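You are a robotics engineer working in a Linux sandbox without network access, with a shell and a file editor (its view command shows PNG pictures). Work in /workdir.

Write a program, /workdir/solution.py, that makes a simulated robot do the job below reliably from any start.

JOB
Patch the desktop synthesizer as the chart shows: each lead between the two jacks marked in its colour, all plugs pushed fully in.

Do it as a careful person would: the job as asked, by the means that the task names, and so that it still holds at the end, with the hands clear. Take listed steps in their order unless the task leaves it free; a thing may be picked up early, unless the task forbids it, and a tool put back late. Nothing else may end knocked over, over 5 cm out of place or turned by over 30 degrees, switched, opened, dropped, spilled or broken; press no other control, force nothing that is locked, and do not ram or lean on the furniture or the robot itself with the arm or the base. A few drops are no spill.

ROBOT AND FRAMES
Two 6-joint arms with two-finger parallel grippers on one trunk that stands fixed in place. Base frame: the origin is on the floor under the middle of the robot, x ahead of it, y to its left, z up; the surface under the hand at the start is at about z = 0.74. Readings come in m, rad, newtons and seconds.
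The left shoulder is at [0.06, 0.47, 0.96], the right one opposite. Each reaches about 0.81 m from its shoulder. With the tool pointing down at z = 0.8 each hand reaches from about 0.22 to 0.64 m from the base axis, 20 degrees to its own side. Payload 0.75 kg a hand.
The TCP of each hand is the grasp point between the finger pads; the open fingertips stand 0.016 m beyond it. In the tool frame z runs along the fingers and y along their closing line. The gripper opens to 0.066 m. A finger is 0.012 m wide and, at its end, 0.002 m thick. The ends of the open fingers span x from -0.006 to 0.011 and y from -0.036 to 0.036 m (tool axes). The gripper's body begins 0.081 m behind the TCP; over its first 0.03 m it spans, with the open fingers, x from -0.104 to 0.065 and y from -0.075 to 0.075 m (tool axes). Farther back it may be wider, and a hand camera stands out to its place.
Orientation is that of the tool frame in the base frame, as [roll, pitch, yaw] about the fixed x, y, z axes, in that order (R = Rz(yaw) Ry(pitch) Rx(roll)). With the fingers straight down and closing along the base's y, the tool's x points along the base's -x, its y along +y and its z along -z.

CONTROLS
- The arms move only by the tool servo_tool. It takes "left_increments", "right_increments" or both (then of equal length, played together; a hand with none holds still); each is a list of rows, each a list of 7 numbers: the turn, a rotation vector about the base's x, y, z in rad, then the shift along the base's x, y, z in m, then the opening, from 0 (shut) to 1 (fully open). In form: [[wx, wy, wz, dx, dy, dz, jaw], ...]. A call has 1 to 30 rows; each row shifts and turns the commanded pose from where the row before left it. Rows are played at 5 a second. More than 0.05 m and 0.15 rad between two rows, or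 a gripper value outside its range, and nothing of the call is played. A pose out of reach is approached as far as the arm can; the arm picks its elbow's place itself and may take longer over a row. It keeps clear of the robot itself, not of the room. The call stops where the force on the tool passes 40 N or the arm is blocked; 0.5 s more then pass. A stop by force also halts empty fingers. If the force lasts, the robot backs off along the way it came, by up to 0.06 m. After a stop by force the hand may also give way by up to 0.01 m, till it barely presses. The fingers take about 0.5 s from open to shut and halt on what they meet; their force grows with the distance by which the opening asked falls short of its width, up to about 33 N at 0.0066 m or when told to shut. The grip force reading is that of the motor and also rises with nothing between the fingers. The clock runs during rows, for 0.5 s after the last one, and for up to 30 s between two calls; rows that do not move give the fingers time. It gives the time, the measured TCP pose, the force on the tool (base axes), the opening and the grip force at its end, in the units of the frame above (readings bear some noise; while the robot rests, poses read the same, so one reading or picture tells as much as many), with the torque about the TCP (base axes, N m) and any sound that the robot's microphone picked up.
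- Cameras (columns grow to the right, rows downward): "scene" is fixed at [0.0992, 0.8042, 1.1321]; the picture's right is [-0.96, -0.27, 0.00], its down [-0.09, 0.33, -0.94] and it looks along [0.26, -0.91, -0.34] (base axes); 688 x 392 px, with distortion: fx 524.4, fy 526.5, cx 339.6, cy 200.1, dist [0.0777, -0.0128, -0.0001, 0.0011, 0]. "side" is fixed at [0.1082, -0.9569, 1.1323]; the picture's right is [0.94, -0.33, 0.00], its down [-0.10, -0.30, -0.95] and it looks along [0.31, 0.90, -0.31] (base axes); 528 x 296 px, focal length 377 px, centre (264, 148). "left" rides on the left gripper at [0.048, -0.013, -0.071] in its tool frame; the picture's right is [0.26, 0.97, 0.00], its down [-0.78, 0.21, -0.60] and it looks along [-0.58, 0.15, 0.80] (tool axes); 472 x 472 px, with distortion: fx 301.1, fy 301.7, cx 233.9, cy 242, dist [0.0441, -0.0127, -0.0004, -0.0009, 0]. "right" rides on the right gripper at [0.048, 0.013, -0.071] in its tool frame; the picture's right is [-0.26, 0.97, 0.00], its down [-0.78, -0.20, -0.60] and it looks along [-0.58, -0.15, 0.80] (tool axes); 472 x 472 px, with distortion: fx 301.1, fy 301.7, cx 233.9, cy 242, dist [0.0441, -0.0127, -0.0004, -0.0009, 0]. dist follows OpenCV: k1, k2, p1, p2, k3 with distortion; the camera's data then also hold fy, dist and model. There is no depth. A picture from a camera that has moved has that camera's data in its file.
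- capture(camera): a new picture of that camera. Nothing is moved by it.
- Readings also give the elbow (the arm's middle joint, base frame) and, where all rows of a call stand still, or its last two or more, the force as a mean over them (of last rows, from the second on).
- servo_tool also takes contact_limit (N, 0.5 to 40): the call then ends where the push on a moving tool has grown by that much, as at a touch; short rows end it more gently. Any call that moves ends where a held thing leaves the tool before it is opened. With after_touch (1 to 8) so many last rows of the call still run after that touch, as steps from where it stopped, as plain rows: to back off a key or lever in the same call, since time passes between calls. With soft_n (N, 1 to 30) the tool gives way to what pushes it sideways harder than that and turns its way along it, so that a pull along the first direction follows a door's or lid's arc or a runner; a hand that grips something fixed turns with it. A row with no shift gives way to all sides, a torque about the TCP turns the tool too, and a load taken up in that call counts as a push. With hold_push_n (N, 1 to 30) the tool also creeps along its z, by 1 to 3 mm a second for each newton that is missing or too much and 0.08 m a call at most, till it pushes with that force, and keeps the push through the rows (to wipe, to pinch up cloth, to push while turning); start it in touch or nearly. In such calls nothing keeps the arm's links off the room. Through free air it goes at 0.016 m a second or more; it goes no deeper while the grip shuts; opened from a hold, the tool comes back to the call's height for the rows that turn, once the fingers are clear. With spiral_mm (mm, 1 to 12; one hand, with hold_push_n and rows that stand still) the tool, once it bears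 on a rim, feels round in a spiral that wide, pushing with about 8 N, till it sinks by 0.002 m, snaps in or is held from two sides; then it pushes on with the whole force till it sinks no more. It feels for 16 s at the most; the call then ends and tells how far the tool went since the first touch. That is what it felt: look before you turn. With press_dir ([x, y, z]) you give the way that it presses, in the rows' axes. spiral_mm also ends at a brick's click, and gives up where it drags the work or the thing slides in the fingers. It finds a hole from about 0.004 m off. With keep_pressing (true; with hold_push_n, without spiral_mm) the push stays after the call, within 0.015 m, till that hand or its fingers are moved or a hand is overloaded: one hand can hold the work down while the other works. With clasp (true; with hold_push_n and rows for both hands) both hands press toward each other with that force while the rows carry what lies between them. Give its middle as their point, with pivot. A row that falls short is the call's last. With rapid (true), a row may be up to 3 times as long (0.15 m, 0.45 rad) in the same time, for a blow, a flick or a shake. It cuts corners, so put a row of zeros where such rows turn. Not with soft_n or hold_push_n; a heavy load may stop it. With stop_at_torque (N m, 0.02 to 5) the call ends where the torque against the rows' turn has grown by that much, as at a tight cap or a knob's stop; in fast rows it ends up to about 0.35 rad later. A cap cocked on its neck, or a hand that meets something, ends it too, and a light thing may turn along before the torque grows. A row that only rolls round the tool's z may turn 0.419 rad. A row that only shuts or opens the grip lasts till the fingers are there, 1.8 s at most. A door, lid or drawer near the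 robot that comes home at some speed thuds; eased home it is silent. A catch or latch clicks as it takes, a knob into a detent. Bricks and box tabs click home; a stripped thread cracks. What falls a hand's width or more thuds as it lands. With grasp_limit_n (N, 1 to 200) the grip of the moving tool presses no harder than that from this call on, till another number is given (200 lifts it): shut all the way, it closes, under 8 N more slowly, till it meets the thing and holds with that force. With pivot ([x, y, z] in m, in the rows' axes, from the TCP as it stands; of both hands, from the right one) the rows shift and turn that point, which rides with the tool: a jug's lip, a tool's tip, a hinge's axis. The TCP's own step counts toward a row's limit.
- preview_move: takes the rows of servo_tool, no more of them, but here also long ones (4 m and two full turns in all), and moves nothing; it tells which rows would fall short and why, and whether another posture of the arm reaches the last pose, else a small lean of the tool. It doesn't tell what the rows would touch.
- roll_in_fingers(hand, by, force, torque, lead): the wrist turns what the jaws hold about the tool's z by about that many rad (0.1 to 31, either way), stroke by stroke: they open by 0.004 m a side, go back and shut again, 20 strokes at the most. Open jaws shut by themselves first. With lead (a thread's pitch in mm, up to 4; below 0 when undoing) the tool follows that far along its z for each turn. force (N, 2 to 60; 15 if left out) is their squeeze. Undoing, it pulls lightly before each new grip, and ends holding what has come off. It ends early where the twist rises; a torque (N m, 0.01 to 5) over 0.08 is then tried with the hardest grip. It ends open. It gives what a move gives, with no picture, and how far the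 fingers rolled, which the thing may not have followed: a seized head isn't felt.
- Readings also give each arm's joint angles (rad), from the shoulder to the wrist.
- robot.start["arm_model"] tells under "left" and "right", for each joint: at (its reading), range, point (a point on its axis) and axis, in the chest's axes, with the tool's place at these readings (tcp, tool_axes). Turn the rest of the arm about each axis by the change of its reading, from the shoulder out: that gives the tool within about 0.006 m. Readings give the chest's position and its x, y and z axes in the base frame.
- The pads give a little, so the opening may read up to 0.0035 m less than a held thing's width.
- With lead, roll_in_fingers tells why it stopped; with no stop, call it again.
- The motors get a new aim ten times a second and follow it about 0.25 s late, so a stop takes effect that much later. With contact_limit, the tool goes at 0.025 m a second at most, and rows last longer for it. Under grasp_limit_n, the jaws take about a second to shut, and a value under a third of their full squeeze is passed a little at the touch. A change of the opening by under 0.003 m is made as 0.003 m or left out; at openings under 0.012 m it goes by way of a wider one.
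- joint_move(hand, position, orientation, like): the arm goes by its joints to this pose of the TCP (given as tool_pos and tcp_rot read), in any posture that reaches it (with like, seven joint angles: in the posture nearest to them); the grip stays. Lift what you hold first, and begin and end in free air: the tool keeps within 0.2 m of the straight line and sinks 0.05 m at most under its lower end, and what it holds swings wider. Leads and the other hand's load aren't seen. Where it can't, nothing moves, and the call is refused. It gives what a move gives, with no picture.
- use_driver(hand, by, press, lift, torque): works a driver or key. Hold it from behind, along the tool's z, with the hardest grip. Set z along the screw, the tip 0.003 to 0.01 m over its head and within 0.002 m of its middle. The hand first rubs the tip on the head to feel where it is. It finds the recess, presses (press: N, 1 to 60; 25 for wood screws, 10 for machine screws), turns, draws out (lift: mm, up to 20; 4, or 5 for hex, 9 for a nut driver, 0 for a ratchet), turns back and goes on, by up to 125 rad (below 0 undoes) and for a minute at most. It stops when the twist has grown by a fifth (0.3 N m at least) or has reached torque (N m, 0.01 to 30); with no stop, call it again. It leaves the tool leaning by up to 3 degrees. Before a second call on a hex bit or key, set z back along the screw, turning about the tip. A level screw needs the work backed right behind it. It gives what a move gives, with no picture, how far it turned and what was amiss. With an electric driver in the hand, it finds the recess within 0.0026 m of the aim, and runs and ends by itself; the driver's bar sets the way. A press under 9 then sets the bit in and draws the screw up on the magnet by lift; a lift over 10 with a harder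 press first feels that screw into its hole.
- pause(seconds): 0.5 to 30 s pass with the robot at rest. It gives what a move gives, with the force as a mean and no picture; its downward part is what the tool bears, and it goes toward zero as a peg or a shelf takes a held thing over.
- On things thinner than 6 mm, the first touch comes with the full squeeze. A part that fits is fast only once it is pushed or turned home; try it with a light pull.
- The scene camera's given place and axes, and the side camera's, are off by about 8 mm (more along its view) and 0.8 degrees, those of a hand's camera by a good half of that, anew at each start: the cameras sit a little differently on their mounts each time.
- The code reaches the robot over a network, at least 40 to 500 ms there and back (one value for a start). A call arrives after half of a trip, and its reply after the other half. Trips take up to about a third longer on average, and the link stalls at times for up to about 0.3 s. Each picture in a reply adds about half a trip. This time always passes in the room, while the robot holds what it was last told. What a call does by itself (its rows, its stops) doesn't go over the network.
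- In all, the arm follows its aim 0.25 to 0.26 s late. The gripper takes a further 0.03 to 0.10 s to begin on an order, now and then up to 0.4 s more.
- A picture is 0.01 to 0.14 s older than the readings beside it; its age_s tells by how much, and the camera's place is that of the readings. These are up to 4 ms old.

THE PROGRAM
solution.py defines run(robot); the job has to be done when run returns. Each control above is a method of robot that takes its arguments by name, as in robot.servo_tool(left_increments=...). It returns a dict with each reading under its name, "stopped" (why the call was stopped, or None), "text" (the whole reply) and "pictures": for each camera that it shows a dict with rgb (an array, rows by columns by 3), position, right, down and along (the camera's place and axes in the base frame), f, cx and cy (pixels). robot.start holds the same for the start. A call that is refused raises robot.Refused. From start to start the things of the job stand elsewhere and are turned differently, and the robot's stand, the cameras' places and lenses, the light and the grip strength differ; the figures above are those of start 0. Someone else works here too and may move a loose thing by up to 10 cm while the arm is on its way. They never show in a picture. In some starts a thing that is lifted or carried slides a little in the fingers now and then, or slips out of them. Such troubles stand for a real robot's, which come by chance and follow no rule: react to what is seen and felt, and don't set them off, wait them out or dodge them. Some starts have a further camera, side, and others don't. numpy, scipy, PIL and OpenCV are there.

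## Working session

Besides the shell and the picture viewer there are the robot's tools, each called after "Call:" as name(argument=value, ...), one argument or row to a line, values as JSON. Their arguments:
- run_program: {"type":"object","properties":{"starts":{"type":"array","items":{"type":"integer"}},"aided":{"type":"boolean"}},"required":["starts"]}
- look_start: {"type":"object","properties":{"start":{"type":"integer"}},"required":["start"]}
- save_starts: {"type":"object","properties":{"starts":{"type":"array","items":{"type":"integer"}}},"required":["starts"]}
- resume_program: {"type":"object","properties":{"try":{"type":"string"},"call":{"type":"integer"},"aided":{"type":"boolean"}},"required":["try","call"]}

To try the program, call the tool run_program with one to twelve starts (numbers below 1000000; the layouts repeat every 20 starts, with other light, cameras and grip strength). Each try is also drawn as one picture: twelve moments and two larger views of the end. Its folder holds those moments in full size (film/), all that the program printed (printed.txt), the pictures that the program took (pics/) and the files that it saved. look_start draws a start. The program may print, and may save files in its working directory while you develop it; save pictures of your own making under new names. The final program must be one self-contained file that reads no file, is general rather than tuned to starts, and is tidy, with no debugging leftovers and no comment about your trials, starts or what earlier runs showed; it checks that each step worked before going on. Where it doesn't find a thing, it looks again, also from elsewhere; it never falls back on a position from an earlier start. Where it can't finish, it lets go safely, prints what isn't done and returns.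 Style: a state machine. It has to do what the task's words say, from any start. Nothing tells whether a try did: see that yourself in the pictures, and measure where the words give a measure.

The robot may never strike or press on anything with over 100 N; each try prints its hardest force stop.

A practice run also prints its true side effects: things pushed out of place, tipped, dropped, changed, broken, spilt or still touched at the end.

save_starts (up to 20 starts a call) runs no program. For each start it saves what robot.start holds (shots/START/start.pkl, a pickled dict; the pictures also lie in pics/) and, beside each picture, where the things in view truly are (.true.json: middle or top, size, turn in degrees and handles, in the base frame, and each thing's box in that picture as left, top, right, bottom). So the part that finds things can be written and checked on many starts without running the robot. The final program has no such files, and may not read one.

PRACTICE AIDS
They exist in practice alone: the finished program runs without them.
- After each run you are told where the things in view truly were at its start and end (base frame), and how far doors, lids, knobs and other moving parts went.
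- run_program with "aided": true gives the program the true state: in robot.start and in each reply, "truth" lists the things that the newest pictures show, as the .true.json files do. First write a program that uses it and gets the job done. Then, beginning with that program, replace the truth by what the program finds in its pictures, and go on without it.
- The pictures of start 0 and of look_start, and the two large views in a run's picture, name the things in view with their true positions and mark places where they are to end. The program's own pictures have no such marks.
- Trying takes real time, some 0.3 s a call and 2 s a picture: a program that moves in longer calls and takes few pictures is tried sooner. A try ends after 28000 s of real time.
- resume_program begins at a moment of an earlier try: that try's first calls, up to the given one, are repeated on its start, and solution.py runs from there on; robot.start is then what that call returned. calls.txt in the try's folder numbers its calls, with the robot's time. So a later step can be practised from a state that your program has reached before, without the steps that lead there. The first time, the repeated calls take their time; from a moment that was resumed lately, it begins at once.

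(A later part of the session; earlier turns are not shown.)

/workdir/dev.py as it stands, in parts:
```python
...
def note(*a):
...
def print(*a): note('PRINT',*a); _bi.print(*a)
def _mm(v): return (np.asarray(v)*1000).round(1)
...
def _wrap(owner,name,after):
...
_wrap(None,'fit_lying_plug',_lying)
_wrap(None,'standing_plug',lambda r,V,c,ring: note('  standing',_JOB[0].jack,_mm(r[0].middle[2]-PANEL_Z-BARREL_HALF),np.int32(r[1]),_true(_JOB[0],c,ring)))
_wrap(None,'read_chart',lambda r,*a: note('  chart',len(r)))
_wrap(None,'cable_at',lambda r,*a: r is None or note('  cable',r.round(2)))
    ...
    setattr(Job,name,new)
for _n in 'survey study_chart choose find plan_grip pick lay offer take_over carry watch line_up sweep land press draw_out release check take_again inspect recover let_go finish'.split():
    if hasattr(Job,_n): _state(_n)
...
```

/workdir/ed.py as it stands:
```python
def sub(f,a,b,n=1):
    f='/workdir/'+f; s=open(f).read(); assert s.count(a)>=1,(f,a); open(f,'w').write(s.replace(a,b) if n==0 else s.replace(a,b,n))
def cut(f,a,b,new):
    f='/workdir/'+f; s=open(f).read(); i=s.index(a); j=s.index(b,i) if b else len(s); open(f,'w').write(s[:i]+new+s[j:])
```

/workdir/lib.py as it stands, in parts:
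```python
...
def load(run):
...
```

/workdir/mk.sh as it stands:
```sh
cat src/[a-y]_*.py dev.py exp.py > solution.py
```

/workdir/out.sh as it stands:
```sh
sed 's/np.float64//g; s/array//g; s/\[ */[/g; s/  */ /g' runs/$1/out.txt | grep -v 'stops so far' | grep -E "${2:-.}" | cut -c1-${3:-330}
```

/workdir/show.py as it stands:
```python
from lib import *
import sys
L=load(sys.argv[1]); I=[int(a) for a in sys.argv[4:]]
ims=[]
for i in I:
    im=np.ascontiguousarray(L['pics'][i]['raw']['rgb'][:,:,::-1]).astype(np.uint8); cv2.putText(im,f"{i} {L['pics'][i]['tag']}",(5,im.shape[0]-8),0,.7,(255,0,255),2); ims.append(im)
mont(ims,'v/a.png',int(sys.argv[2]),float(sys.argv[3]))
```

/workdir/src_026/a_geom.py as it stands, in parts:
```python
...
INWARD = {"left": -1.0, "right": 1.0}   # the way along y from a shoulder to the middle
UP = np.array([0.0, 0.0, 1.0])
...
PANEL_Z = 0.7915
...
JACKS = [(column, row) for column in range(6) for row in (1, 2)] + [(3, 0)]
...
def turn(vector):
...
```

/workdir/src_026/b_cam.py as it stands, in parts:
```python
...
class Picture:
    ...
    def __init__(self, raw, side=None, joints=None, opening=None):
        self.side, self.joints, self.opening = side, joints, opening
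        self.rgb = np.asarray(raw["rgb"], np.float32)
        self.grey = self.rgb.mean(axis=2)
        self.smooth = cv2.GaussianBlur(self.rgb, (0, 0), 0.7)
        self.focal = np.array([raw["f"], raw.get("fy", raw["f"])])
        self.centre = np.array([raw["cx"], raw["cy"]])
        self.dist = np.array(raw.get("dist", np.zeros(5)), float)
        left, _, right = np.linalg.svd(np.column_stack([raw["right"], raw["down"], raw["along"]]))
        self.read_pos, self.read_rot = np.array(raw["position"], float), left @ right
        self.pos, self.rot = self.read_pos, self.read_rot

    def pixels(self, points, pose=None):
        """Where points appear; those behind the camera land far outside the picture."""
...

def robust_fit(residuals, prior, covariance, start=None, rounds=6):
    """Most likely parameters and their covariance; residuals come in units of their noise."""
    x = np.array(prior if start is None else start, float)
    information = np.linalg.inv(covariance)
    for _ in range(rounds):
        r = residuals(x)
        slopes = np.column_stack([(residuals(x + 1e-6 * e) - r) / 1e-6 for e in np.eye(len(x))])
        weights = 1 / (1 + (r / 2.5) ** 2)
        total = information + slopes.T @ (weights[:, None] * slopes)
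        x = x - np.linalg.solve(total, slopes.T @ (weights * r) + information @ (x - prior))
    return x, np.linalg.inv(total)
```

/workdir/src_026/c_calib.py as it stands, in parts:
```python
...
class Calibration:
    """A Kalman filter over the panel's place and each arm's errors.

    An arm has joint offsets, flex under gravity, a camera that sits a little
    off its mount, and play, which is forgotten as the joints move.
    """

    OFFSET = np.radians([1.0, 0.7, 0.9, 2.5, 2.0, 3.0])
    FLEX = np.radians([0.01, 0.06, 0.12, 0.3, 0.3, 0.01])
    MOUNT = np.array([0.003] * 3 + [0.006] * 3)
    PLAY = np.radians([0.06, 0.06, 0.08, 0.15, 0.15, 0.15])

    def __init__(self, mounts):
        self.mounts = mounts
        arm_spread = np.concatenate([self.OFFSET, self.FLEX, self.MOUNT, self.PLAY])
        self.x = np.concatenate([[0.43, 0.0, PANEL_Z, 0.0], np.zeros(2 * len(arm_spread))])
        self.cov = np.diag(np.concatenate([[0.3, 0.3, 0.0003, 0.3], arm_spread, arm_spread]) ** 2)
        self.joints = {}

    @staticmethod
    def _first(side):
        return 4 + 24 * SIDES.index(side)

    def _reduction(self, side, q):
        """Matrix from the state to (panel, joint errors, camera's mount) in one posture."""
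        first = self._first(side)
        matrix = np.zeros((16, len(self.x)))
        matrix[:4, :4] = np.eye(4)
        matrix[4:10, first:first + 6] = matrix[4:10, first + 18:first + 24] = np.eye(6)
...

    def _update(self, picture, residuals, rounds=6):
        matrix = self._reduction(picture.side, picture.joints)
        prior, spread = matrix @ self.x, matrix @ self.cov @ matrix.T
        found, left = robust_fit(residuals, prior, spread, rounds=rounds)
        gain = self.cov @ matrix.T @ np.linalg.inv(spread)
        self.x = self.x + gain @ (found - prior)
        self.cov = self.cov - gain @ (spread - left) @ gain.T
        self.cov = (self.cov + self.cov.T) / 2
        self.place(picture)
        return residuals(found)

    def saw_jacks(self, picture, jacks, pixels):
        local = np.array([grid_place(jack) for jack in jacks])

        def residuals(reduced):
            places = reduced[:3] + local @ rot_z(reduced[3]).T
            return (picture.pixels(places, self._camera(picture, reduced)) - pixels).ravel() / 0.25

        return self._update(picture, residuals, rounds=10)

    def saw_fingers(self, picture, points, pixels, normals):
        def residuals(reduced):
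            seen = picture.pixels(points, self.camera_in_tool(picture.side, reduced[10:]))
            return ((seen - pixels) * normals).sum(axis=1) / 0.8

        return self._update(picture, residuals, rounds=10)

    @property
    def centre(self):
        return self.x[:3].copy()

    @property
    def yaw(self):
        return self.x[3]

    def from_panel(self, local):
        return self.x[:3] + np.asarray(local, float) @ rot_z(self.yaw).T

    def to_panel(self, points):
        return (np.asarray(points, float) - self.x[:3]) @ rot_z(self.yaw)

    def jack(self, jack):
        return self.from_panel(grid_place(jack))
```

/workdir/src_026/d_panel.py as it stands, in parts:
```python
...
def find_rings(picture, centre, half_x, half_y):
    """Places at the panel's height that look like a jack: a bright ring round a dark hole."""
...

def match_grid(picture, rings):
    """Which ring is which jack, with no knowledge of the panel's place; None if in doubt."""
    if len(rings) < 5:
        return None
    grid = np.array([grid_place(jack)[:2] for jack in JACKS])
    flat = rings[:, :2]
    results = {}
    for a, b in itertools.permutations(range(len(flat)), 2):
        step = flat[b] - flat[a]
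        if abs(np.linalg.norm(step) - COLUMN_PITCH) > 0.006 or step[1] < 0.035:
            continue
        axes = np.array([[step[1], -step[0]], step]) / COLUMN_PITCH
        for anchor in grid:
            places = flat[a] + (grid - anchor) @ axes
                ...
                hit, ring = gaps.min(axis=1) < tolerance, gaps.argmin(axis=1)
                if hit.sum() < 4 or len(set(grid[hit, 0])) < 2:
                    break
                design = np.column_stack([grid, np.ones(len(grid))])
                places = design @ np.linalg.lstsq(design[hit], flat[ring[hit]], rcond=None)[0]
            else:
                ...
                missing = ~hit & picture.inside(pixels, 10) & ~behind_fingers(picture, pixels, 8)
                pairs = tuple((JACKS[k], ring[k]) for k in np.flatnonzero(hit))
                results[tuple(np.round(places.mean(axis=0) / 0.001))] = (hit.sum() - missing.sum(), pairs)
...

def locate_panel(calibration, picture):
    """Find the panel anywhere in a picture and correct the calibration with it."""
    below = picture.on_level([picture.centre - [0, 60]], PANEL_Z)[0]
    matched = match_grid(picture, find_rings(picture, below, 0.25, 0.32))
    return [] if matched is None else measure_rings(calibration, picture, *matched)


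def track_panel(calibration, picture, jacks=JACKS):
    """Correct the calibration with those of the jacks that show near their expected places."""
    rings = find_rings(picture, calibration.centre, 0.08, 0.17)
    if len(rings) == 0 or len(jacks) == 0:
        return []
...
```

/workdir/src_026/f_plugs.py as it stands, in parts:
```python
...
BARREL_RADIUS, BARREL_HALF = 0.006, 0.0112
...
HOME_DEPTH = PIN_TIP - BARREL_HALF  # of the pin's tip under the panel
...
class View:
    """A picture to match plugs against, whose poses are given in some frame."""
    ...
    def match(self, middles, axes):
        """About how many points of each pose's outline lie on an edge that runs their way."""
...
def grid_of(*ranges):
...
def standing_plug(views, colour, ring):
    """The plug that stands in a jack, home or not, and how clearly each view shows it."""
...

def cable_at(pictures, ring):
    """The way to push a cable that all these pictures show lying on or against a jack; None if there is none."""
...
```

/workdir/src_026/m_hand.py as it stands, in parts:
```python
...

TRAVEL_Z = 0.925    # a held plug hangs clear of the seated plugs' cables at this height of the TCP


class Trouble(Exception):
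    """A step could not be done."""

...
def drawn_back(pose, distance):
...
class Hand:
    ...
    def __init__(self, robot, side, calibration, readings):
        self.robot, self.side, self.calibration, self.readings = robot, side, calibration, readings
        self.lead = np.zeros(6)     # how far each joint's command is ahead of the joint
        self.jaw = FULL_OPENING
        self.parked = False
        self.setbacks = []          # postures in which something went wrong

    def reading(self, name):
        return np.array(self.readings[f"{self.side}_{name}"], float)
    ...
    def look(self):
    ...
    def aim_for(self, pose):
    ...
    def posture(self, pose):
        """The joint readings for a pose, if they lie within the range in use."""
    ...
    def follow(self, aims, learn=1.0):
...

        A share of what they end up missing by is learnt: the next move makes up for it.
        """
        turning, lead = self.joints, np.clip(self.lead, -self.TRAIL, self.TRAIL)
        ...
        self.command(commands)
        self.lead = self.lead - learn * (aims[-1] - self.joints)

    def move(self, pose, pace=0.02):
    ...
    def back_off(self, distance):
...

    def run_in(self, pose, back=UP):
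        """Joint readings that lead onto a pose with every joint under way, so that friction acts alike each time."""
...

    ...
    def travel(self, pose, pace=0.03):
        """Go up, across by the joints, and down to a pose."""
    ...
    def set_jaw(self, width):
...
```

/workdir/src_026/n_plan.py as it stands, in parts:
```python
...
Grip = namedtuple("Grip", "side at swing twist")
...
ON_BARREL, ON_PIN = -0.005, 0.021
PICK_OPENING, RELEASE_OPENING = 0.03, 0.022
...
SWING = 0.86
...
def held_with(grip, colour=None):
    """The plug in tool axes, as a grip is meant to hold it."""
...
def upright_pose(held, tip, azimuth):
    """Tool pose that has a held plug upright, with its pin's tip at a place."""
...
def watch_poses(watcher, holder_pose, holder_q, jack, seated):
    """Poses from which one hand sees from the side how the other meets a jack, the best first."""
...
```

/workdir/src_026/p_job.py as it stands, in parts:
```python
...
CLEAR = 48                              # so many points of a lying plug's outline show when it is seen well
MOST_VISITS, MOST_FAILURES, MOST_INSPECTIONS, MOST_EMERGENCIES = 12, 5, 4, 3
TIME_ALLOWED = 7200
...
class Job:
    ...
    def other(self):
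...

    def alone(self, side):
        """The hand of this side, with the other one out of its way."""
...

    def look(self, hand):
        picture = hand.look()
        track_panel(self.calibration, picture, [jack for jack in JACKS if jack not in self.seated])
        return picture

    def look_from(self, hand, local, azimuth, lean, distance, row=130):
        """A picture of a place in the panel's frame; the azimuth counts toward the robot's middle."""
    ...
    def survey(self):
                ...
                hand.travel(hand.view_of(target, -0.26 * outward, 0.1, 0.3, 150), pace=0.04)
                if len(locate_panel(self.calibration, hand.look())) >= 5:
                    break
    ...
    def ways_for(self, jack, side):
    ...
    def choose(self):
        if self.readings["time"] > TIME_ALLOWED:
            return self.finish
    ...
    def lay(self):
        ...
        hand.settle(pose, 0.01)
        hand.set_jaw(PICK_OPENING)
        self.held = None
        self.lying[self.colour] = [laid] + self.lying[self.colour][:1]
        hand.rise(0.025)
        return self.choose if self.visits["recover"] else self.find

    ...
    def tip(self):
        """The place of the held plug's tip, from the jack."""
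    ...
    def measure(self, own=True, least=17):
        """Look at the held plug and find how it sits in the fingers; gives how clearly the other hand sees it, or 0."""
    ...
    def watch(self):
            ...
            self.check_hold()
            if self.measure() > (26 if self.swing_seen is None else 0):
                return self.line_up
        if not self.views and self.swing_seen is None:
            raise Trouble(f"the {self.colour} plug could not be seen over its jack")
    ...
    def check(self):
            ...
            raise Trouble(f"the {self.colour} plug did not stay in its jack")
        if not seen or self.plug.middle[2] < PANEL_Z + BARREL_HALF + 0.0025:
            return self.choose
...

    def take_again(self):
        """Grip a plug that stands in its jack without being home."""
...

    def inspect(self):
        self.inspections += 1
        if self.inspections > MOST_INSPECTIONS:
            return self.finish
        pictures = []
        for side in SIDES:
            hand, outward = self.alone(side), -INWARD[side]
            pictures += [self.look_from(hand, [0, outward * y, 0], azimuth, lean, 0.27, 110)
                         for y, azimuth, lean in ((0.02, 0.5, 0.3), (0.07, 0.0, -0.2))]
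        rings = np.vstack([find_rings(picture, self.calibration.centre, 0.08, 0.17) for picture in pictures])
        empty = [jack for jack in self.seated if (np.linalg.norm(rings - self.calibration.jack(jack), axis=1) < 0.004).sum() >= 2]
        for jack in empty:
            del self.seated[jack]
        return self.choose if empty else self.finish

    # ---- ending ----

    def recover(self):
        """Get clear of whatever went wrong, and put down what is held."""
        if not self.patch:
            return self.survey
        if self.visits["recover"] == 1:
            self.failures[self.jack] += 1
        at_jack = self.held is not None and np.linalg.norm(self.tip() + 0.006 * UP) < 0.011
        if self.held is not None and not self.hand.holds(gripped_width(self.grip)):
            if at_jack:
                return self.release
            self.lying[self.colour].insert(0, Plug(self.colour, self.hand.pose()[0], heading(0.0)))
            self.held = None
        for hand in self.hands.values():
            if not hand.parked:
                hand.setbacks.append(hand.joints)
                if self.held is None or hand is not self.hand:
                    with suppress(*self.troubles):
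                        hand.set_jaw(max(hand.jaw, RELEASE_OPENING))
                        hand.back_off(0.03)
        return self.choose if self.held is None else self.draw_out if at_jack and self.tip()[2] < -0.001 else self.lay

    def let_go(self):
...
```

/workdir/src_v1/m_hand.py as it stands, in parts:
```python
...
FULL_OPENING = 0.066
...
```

```bash
cd /workdir; python3 - <<'E'
from ed import *
# --- hand
sub('src/m_hand.py','''        self.setbacks = []          # postures in which something went wrong
''','''        self.setbacks = []          # postures in which something went wrong
        self.hold_ups = 0           # how often it was held back
''')
sub('src/m_hand.py','''                self.lead = np.zeros(6)
                raise Trouble''','''                self.lead, self.hold_ups = np.zeros(6), self.hold_ups + 1
                raise Trouble''')
sub('src/m_hand.py','''        A share of what they end up missing by is learnt: the next move makes up for it.
''','''        A share of what they end up missing by is learnt, unless the hand bears on something: the next move makes up for it.
''')
sub('src/m_hand.py','''        self.lead = self.lead - learn * (aims[-1] - self.joints)
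''','''        if self.reading("ft_force")[2] < BEARING_FORCE:
            self.lead = self.lead - learn * (aims[-1] - self.joints)
''')
sub('src/m_hand.py','''of the TCP


class Trouble''','''of the TCP
BEARING_FORCE = 15  # more upward force than the joints' friction ever feigns


class Trouble''')
sub('src/m_hand.py','''    def run_in(self''','''    def withdraw(self):
        """Draw the fingers back along their length as far as is easy, so that no cable stays hooked on them."""
        for distance in (0.045, 0.03, 0.015):
            if self.posture(drawn_back(self.pose(), distance)) is not None:
                self.back_off(distance)
                break

    def run_in(self''')
# --- calibration
sub('src/c_calib.py','''    @staticmethod
    def _shifted(''','''    def doubt_panel(self):
        """Forget how well the panel's place is known."""
        self.cov[:4, :] = self.cov[:, :4] = 0.0
        self.cov[:4, :4] = np.diag(self.PANEL ** 2)

    @staticmethod
    def _shifted(''')
sub('src/c_calib.py','''np.concatenate([[0.3, 0.3, 0.0003, 0.3], arm_spread''','''np.concatenate([self.PANEL, arm_spread''')
sub('src/c_calib.py','''    OFFSET = np''','''    PANEL = np.array([0.3, 0.3, 0.0003, 0.3])
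    OFFSET = np''')
# --- panel
sub('src/d_panel.py','def match_grid(picture, rings):\n    """Which ring is which jack,','def match_grid(picture, rings, jacks):\n    """Which ring is which of these jacks,')
sub('src/d_panel.py','''for jack in JACKS])
    flat''','''for jack in jacks])
    flat''')
sub('src/d_panel.py','(JACKS[k], ring[k])','(jacks[k], ring[k])')
sub('src/d_panel.py','def locate_panel(calibration, picture):\n    """Find the panel anywhere in a picture and','def locate_panel(calibration, picture, jacks):\n    """Find the panel anywhere in a picture by these free jacks, and')
sub('src/d_panel.py','0.25, 0.32))','0.25, 0.32), jacks)')
sub('src/d_panel.py','def track_panel(calibration, picture, jacks=JACKS):','def track_panel(calibration, picture, jacks):')
sub('src/d_panel.py','''    if len(rings) == 0 or len(jacks) == 0:''','''    if len(rings) == 0 or not jacks:''')
sub('src/b_cam.py','def robust_fit(residuals, prior, covariance, start=None, rounds=6):','def robust_fit(residuals, prior, covariance, rounds):')
sub('src/b_cam.py','np.array(prior if start is None else start, float)','np.array(prior, float)')
sub('src/c_calib.py','def _update(self, picture, residuals, rounds=6):','def _update(self, picture, residuals):')
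sub('src/c_calib.py','robust_fit(residuals, prior, spread, rounds=rounds)','robust_fit(residuals, prior, spread)')
sub('src/c_calib.py',', rounds=10)',')',0)
sub('src/b_cam.py','def robust_fit(residuals, prior, covariance, rounds):','def robust_fit(residuals, prior, covariance):')
sub('src/b_cam.py','for _ in range(rounds):','for _ in range(10):')
sub('src/b_cam.py','''        self.pos, self.rot = self.read_pos, self.read_rot
''','''        self.pos, self.rot = self.read_pos, self.read_rot
        self.jacks = []     # the free jacks that were made out in it
''')
# --- plugs
sub('src/f_plugs.py','''def cable_at(''','''def aligned_view(picture, rings):
    """A view whose camera is turned a little, so that it fits best with plugs that are home in these jacks."""
    view, rot, angles = View(picture), picture.rot, np.linspace(-0.016, 0.016, 13)

    def merit(change):
        picture.rot = rot @ turn(change)
        return home_scores(view, rings).sum() - 0.5 * (change @ change) / 0.003 ** 2

    merit(max(grid_of(angles, angles, [0]), key=merit))
    return view


def home_scores(view, rings):
    """How clearly a view shows a plug that is home in each of these jacks."""
    middles = np.reshape(rings, (-1, 3)) + BARREL_HALF * UP
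    return view.match(middles, np.broadcast_to(-UP, middles.shape)) if len(middles) else np.zeros(0)


def cable_at(''')
# --- job
J='src/p_job.py'
sub(J,'''MOST_VISITS, MOST_FAILURES, MOST_INSPECTIONS, MOST_EMERGENCIES = 12, 5, 4, 3''','''# From how far out along the panel, and with what azimuth, each hand looks the plugs over at the end.
INSPECTION_VIEWS = [(0.09, 0.0), (0.05, 0.75), (-0.04, 0.4)]
MOST_VISITS, MOST_FAILURES, MOST_INSPECTIONS, MOST_EMERGENCIES, MOST_HOLD_UPS = 12, 5, 4, 3, 8''')
sub(J,'''    def alone(self''','''    @property
    def free_jacks(self):
        return [jack for jack in JACKS if jack not in self.seated]

    @property
    def filled_rings(self):
        return [self.calibration.jack(jack) for jack in self.seated]

    def alone(self''')
sub(J,'''        track_panel(self.calibration, picture, [jack for jack in JACKS if jack not in self.seated])
''','''        picture.jacks = track_panel(self.calibration, picture, self.free_jacks)
''')
sub(J,'locate_panel(self.calibration, hand.look()))','locate_panel(self.calibration, hand.look(), JACKS))')
sub(J,'''        if self.readings["time"] > TIME_ALLOWED:''','''        if self.readings["time"] > TIME_ALLOWED or sum(hand.hold_ups for hand in self.hands.values()) > MOST_HOLD_UPS:''')
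sub(J,'''        return self.choose if self.visits["recover"] else self.find''','''        return self.find_panel if self.visits["recover"] else self.find''')
sub(J,'''            if self.measure() > (26 if self.swing_seen is None else 0):
                return self.line_up
''','''            clearness = self.measure()
            if len(self.free_jacks) > 6 and not any(picture.jacks for picture in self.pictures):
                raise Trouble("the jacks are not where they were")
            if clearness > (26 if self.swing_seen is None else 0):
                return self.line_up
''')
cut(J,'''        if not seen or self.plug.middle[2] < PANEL_Z''','''    def take_again''','''        if seen and self.plug.middle[2] > PANEL_Z + BARREL_HALF + 0.0025:
            self.proud.add(self.jack)
            if self.visits["check"] < 4:
                return self.take_again
        self.hand.withdraw()
        return self.choose

''')
cut(J,'''    def inspect(self):''','''    # ---- ending''','''    def inspect(self):
        """Look all the plugs over from low down: a cable that caught on a finger may have drawn one up or out."""
        self.inspections += 1
        pictures = [self.look_from(self.alone(side), [0, -INWARD[side] * y, 0.01], azimuth, 0.7, 0.22)
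                    for side in SIDES for y, azimuth in INSPECTION_VIEWS]
        views = [aligned_view(picture, self.filled_rings) for picture in pictures]
        rings = np.vstack([find_rings(picture, self.calibration.centre, 0.08, 0.17) for picture in pictures])
        for jack, colour in list(self.seated.items()):
            ring = self.calibration.jack(jack)
            plug, scores = standing_plug(views, colour, ring)
            if plug.middle[2] > PANEL_Z + BARREL_HALF + 0.004 and sum(scores) > 60:
                self.proud.add(jack)
            elif (np.linalg.norm(rings - ring, axis=1) < 0.004).sum() >= 2:
                del self.seated[jack]
        open_jacks = [jack for jack in self.patch if (jack in self.proud or jack not in self.seated) and self.failures[jack] < MOST_FAILURES]
        if not open_jacks or self.inspections == MOST_INSPECTIONS:
            return self.finish
        self.jack, self.visits = min(open_jacks, key=self.failures.__getitem__), Counter()
        return self.revisit if self.jack in self.seated else self.choose

    def revisit(self):
        """Bring both hands back to a plug that seems to have come up, for a close look."""
        self.failures[self.jack] += 2
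        ways = [way for side in SIDES for way in self.ways_for(self.jack, side)]
        if not ways:
            raise Trouble(f"the {self.colour} plug is out of reach")
        self.way, self.snapped = min(ways, key=self.cost_of), True
        self.grip = Grip(self.way.side, ON_BARREL, SWING, 0.0)
        low = upright_pose(held_with(self.grip), self.calibration.jack(self.jack) - 0.5 * HOME_DEPTH * UP, self.way.azimuth)
        hand = self.alone(self.way.side)
        hand.jaw, self.other.jaw = RELEASE_OPENING, FULL_OPENING
        hand.travel(drawn_back(low, 0.025), pace=0.025)
        for pose in watch_poses(self.other, low, hand.aim_for(low), self.jack, self.seated)[:1]:
            self.other.travel(pose, pace=0.035)
        return self.check

''')
sub(J,'''        return self.choose if self.held is None else self.draw_out if at_jack and self.tip()[2] < -0.001 else self.lay
''','''        return self.find_panel if self.held is None else self.draw_out if at_jack and self.tip()[2] < -0.001 else self.lay

    def find_panel(self):
        """See whether the synthesizer still stands where it did, and find it anew if not."""
        for side in SIDES:
            picture = self.look_from(self.alone(side), [0, -0.02 * INWARD[side], 0], 0.26, 0.45, 0.27)
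            plugs = home_scores(aligned_view(picture, self.filled_rings), self.filled_rings) > 25
            if len(picture.jacks) + plugs.sum() >= 4:
                return self.choose
        if self.visits["find_panel"] > 3:
            print("Trouble: the synthesizer is no longer where it was")
            return self.finish
        self.calibration.doubt_panel()
        locate_panel(self.calibration, picture, self.free_jacks)
        return self.find_panel
''')
sub(J,'''            hand.set_jaw(PICK_OPENING)
        return self.choose if self.patch and''','''            hand.set_jaw(PICK_OPENING)
            if not hand.parked:
                with suppress(*self.troubles):
                    hand.withdraw()
        return self.find_panel if self.patch and''')
sub('dev.py','take_again inspect recover','take_again inspect revisit find_panel recover')
sub('dev.py',"_wrap(None,'read_chart'","_wrap(None,'aligned_view',lambda v,p,r: note('  aligned',len(p.jacks),np.int32(home_scores(v,r))))\n_wrap(None,'read_chart'")
sub('dev.py',"_JOB[0].jack,_mm(r[0].middle[2]","min(JACKS,key=lambda j:np.linalg.norm(_JOB[0].calibration.jack(j)-ring)),_mm(r[0].middle[2]")
E
grep -n "robust_fit\|track_panel\|locate_panel" src/*.py; python3 - <<'E'
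import pickle
L=pickle.load(open('/workdir/runs/026_start40/states.pkl','rb'))
print([(i,s['name'],s['call']) for i,s in enumerate(L['states'])][-5:])
E
```

```text
src/b_cam.py:80:def robust_fit(residuals, prior, covariance):
src/c_calib.py:98:        found, left = robust_fit(residuals, prior, spread)
src/d_panel.py:106:def locate_panel(calibration, picture, jacks):
src/d_panel.py:113:def track_panel(calibration, picture, jacks):
src/p_job.py:99:        picture.jacks = track_panel(self.calibration, picture, self.free_jacks)
src/p_job.py:117:                if len(locate_panel(self.calibration, hand.look(), JACKS)) >= 5:
src/p_job.py:556:        locate_panel(self.calibration, picture, self.free_jacks)
[(205, 'release', 792), (206, 'check', 794), (207, 'choose', 797), (208, 'inspect', 797), (209, 'finish', 806)]
```

```bash
cd /workdir; python3 - <<'E'
from ed import *
sub('src/p_job.py','self.inspections == MOST_INSPECTIONS','self.inspections >= MOST_INSPECTIONS')
E
echo "RESUME=('026_start40',208)" > exp.py; sh mk.sh; python3 -c "import ast;ast.parse(open('solution.py').read())"
```

```text
(no output)
```

Call:
resume_program(
  try="026_start40",
  call=797,
  aided=true,
)

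```text
start 40: the program ran to its end; ended at 1476 s after 68 calls; force stops 0; side effects: none; picture: runs/027_start40/film.png
truly, at the start (base frame, m): green patch lead middle [0.356, 0.277, 0.751]; green patch plug middle [0.225, 0.292, 0.755], turned -89.0 degrees; green patch plug middle [0.225, 0.257, 0.755], turned -89.0 degrees; red patch lead middle [0.357, 0.207, 0.751]; red patch plug middle [0.226, 0.222, 0.755], turned -89.0 degrees; red patch plug middle [0.227, 0.187, 0.755], turned -89.0 degrees; white patch lead middle [0.358, 0.137, 0.751]; white patch plug middle [0.227, 0.152, 0.755], turned -89.0 degrees; white patch plug middle [0.228, 0.117, 0.755], turned -89.0 degrees; yellow patch lead middle [0.366, -0.283, 0.751]; yellow patch plug middle [0.235, -0.268, 0.755], turned -89.0 degrees; yellow patch plug middle [0.236, -0.303, 0.755], turned -89.0 degrees; orange patch lead middle [0.368, -0.353, 0.751]; orange patch plug middle [0.237, -0.338, 0.755], turned -89.0 degrees; orange patch plug middle [0.237, -0.373, 0.755], turned -89.0 degrees; blue patch lead middle [0.369, -0.423, 0.751]
truly, at the end (base frame, m): green patch lead middle [0.428, -0.079, 0.801]; green patch plug middle [0.349, -0.047, 0.801], turned 161.0 degrees; green patch plug middle [0.35, -0.099, 0.801], turned 166.0 degrees; red patch lead middle [0.421, 0.023, 0.811]; red patch plug middle [0.348, 0.005, 0.801], turned -120.0 degrees; red patch plug middle [0.347, 0.057, 0.801], turned -152.0 degrees; white patch lead middle [0.373, -0.131, 0.813]; white patch plug middle [0.352, -0.203, 0.801], turned -146.0 degrees; white patch plug middle [0.308, -0.099, 0.801], turned -170.0 degrees; yellow patch lead middle [0.385, -0.046, 0.839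]; yellow patch plug middle [0.305, 0.057, 0.801], turned 124.0 degrees; yellow patch plug middle [0.351, -0.151, 0.802], turned -84.0 degrees; orange patch lead middle [0.392, -0.185, 0.826]; orange patch plug middle [0.31, -0.203, 0.801], turned -97.0 degrees; orange patch plug middle [0.309, -0.151, 0.801], turned -91.0 degrees; blue patch lead middle [0.323, -0.104, 0.837]
```

```bash
cd /workdir; sh out.sh 027_start40 . 220; python3 show.py 027_start40/ 3 1.05 0 1 2 3 4 5 6 7
```

```text
[797 p-1] #0 inspect 
[810 p5] aligned 1 [0 23 30 45 47 28 0 52 0 0 13 43]
[810 p5] aligned 1 [0 20 47 55 47 55 8 46 17 39 23 49]
[810 p5] aligned 1 [35 37 25 46 0 44 57 0 47 23 27 20]
[810 p5] aligned 0 [58 16 33 38 0 0 42 0 49 38 10 0]
[810 p5] aligned 1 [43 12 38 23 15 20 46 46 54 51 10 50]
[810 p5] aligned 1 [0 26 20 46 44 49 47 48 0 19 15 51]
[810 p5] standing (5, 1) -0.1 [0 0 35 61 44 0] T[0.352, -0.202, 0.801] 0
[810 p5] standing (3, 2) 9.2 [33 40 61 39 27 51] T[0.307, -0.099, 0.809] 4
[810 p5] standing (3, 1) -0.5 [34 47 23 34 37 20] T[0.35, -0.098, 0.801] 0
[810 p5] standing (2, 1) -0.4 [45 54 46 42 23 48] T[0.349, -0.047, 0.801] 0
[810 p5] standing (0, 1) -0.2 [46 51 0 0 15 48] T[0.347, 0.057, 0.801] 0
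[810 p5] standing (1, 1) 0.0 [29 56 47 0 18 49] T[0.348, 0.005, 0.801] 0
[810 p5] standing (4, 1) -0.1 [0 8 58 42 47 48] T[0.351, -0.15, 0.802] 0
[810 p5] standing (0, 2) -0.3 [51 47 0 0 47 54] T[0.305, 0.057, 0.801] 0
[810 p5] standing (5, 2) -0.3 [0 19 51 48 54 0] T[0.31, -0.203, 0.801] 0
[810 p5] standing (4, 2) -0.3 [0 40 23 39 51 18] T[0.309, -0.151, 0.801] 0
[810 p5] standing (3, 0) 0.7 [21 27 25 10 9 16] 
[810 p5] standing (1, 2) -0.1 [43 50 20 0 51 51] 
[810 p5] #1 revisit 
[812 p5] #2 check 
[815 p7] standing (3, 2) 8.8 [33 53] T[0.307, -0.099, 0.809] 4
[815 p7] #3 take_again 
[817 p7] settle [-1.4 1.3 -0.2]
[818 p7] shut right 0.0106 [-3.9 -5.6 4.9]
[818 p7] #4 draw_out 
[820 p7] TEXT ['heard: pop']
[824 p7] push -0.8/-3(-0.2,-0.6) -8.0/-2(0.6,0.5) -12.9/-2(1.0,0.0) -18.2/-1(0.8,-0.2)
[824 p7] #5 carry 
[825 p7] #6 watch az0.4
[828 p9] meas 2+1+ [[44, 50]] 2 tip [-1.1 -2.3 18.2] tilt [-0.9 -0.5] held 49.7 [-5. -1.3 -0.4] T1/1
[828 p9] #7 line_up az0.4
[829 p9] settle [1.2 1.6 1.9]
[830 p9] settle [-0.1 0.8 -0.1]
[832 p11] meas 2+1+ [[44, 53], [44, 52]] 4 tip [0.2 0.6 3.1] tilt [0. -0.2] held 49.7 [-4.9 -1.2 -0.4] T1/0
[832 p11] #8 land 
[840 p13] meas 2+1+ [[30, 42], [29, 41]] 6 tip [0.6 -0.3 -6.9] tilt [0.5 0.3] held 49.5 [-4.9 -1.2 -0.4] T1/1
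[840 p13] push 1.7/1(0.4,0.1) 2.1/3(0.4,-0.0) 2.6/4(0.4,-0.3) 4.0/5(0.4,0.2) 4.4/7(0.3,-0.1) 6.8/7(0.5,-0.2)
[840 p13] #9 press 
[843 p13] TEXT ['heard: snap']
[844 p13] push 8.6/9(0.7,0.0) 9.2/12(0.8,-0.2) 13.0/12(0.3,-0.5)!
[844 p13] #10 release 
[846 p13] #11 check 
[849 p15] standing (3, 2) -0.4 [57 70] T[0.308, -0.1, 0.801] 1
[850 p15] #13 inspect 
[864 p21] aligned 1 [0 33 38 47 28 0 48 0 0 22 40 9]
[864 p21] aligned 1 [0 36 54 49 53 1 50 18 20 13 46 43]
[864 p21] aligned 1 [34 22 44 0 36 43 0 53 35 17 20 57]
[864 p21] aligned 0 [58 24 45 0 0 34 0 48 49 10 0 52]
[864 p21] aligned 1 [49 30 28 21 17 41 55 45 47 5 48 43]
[864 p21] aligned 1 [0 27 45 48 49 39 52 0 16 16 52 57]
[864 p21] standing (5, 1) 0.5 [0 0 32 62 58 0] T[0.352, -0.203, 0.801] 0
[864 p21] standing (3, 1) -0.6 [38 36 26 23 30 27] T[0.35, -0.099, 0.801] 0
[864 p21] standing (2, 1) -0.4 [39 54 44 44 28 45] T[0.349, -0.047, 0.801] 0
[864 p21] standing (0, 1) -0.2 [47 51 0 0 21 49] T[0.347, 0.057, 0.801] 0
[864 p21] standing (1, 1) 0.9 [30 51 44 0 16 51] T[0.348, 0.005, 0.801] 0
[864 p21] standing (4, 1) 2.0 [0 2 50 41 39 51] T[0.351, -0.151, 0.802] 0
[864 p21] standing (0, 2) -0.3 [48 53 0 0 55 52] T[0.305, 0.057, 0.801] 0
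[864 p21] standing (5, 2) -0.3 [0 20 55 47 52 0] T[0.31, -0.203, 0.801] 0
[864 p21] standing (4, 2) -0.2 [0 23 36 50 48 15] T[0.309, -0.151, 0.801] 1
[864 p21] standing (3, 0) -0.7 [27 13 16 10 6 18] 
[864 p21] standing (1, 2) -0.4 [44 47 22 0 48 53] 
[864 p21] standing (3, 2) 0.8 [14 37 64 55 55 59] T[0.308, -0.099, 0.801] 1
[864 p21] #14 finish 
[865 p21] END 12 t 1475.4 real 233
```

View /workdir/v/a.png

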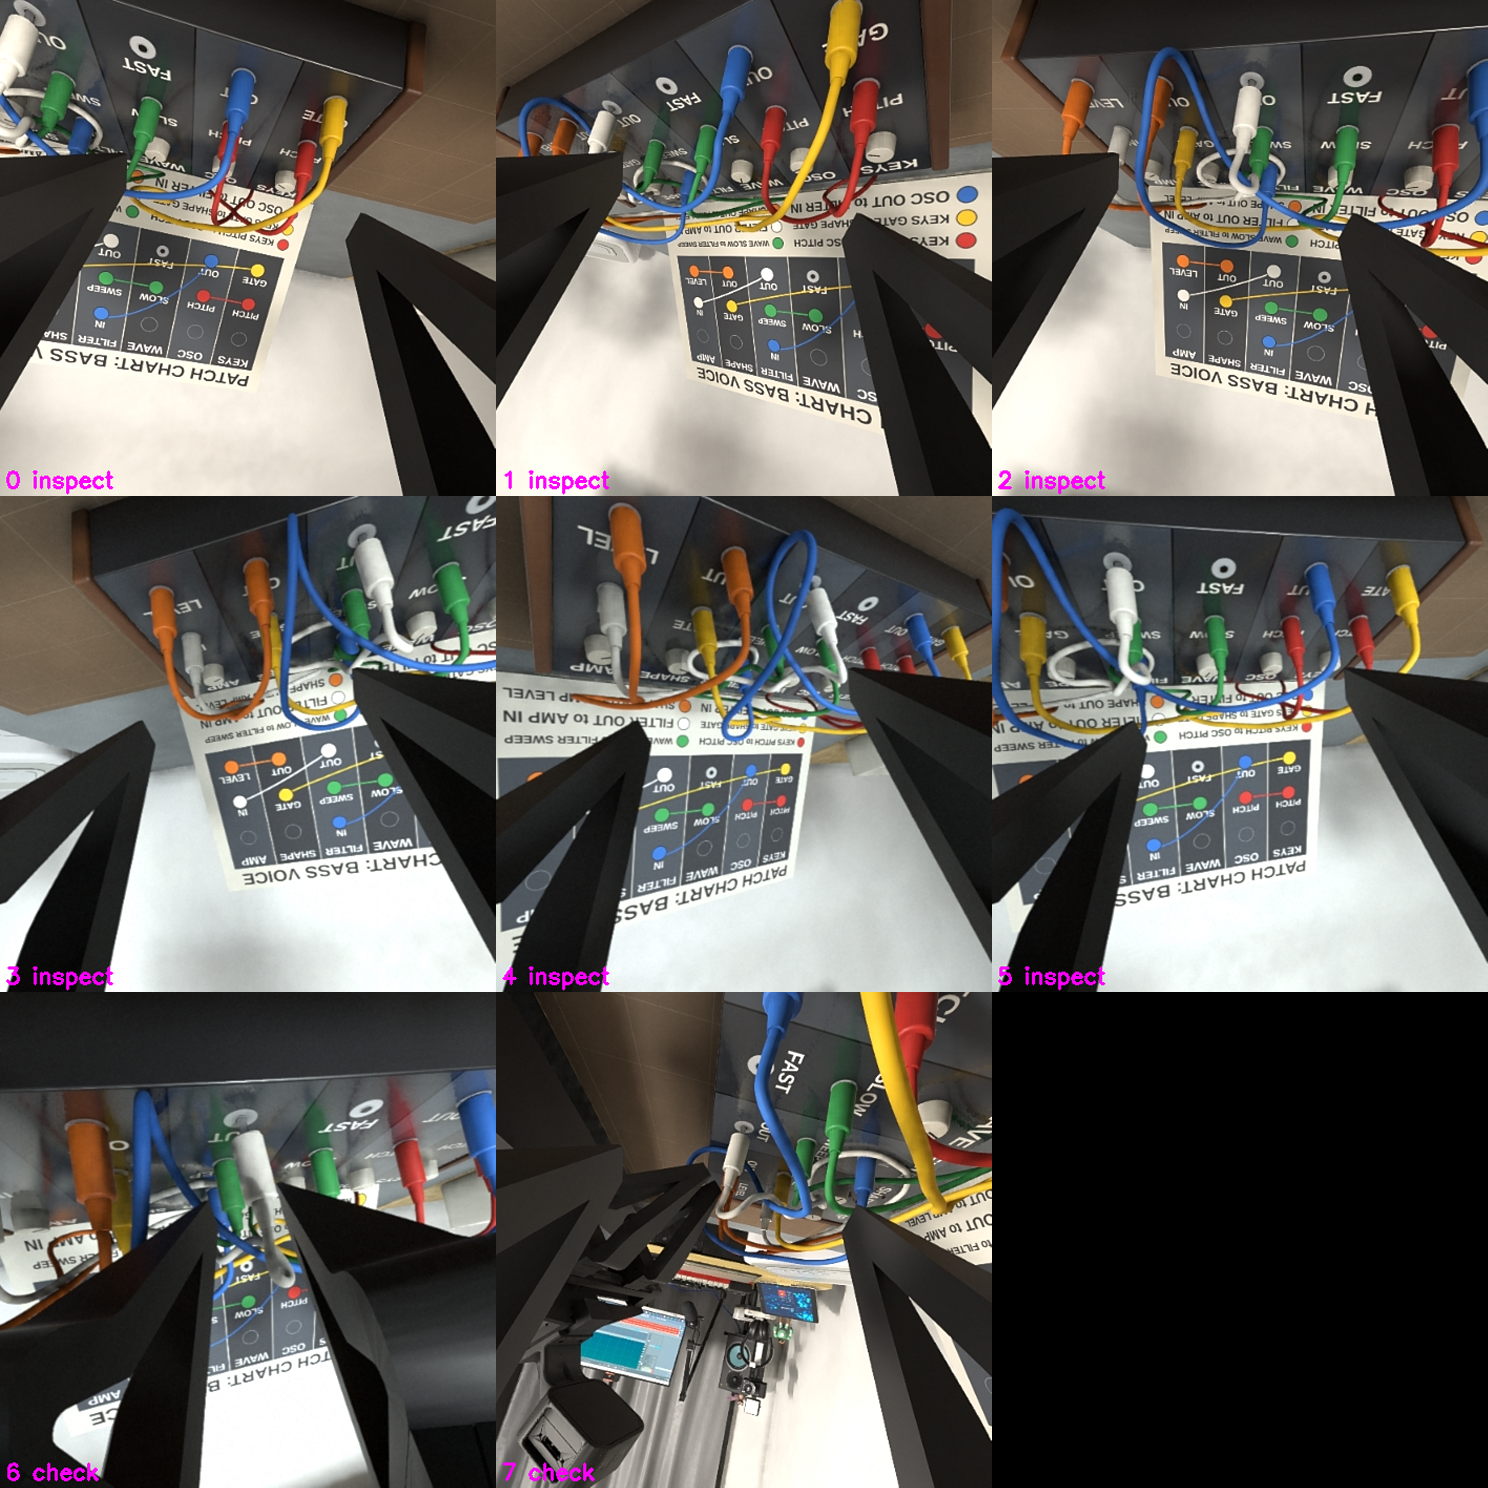

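```bash
cd /workdir; : > exp.py; sh mk.sh; rm -rf src_028; cp -r src src_028
```

```text
(no output)
```

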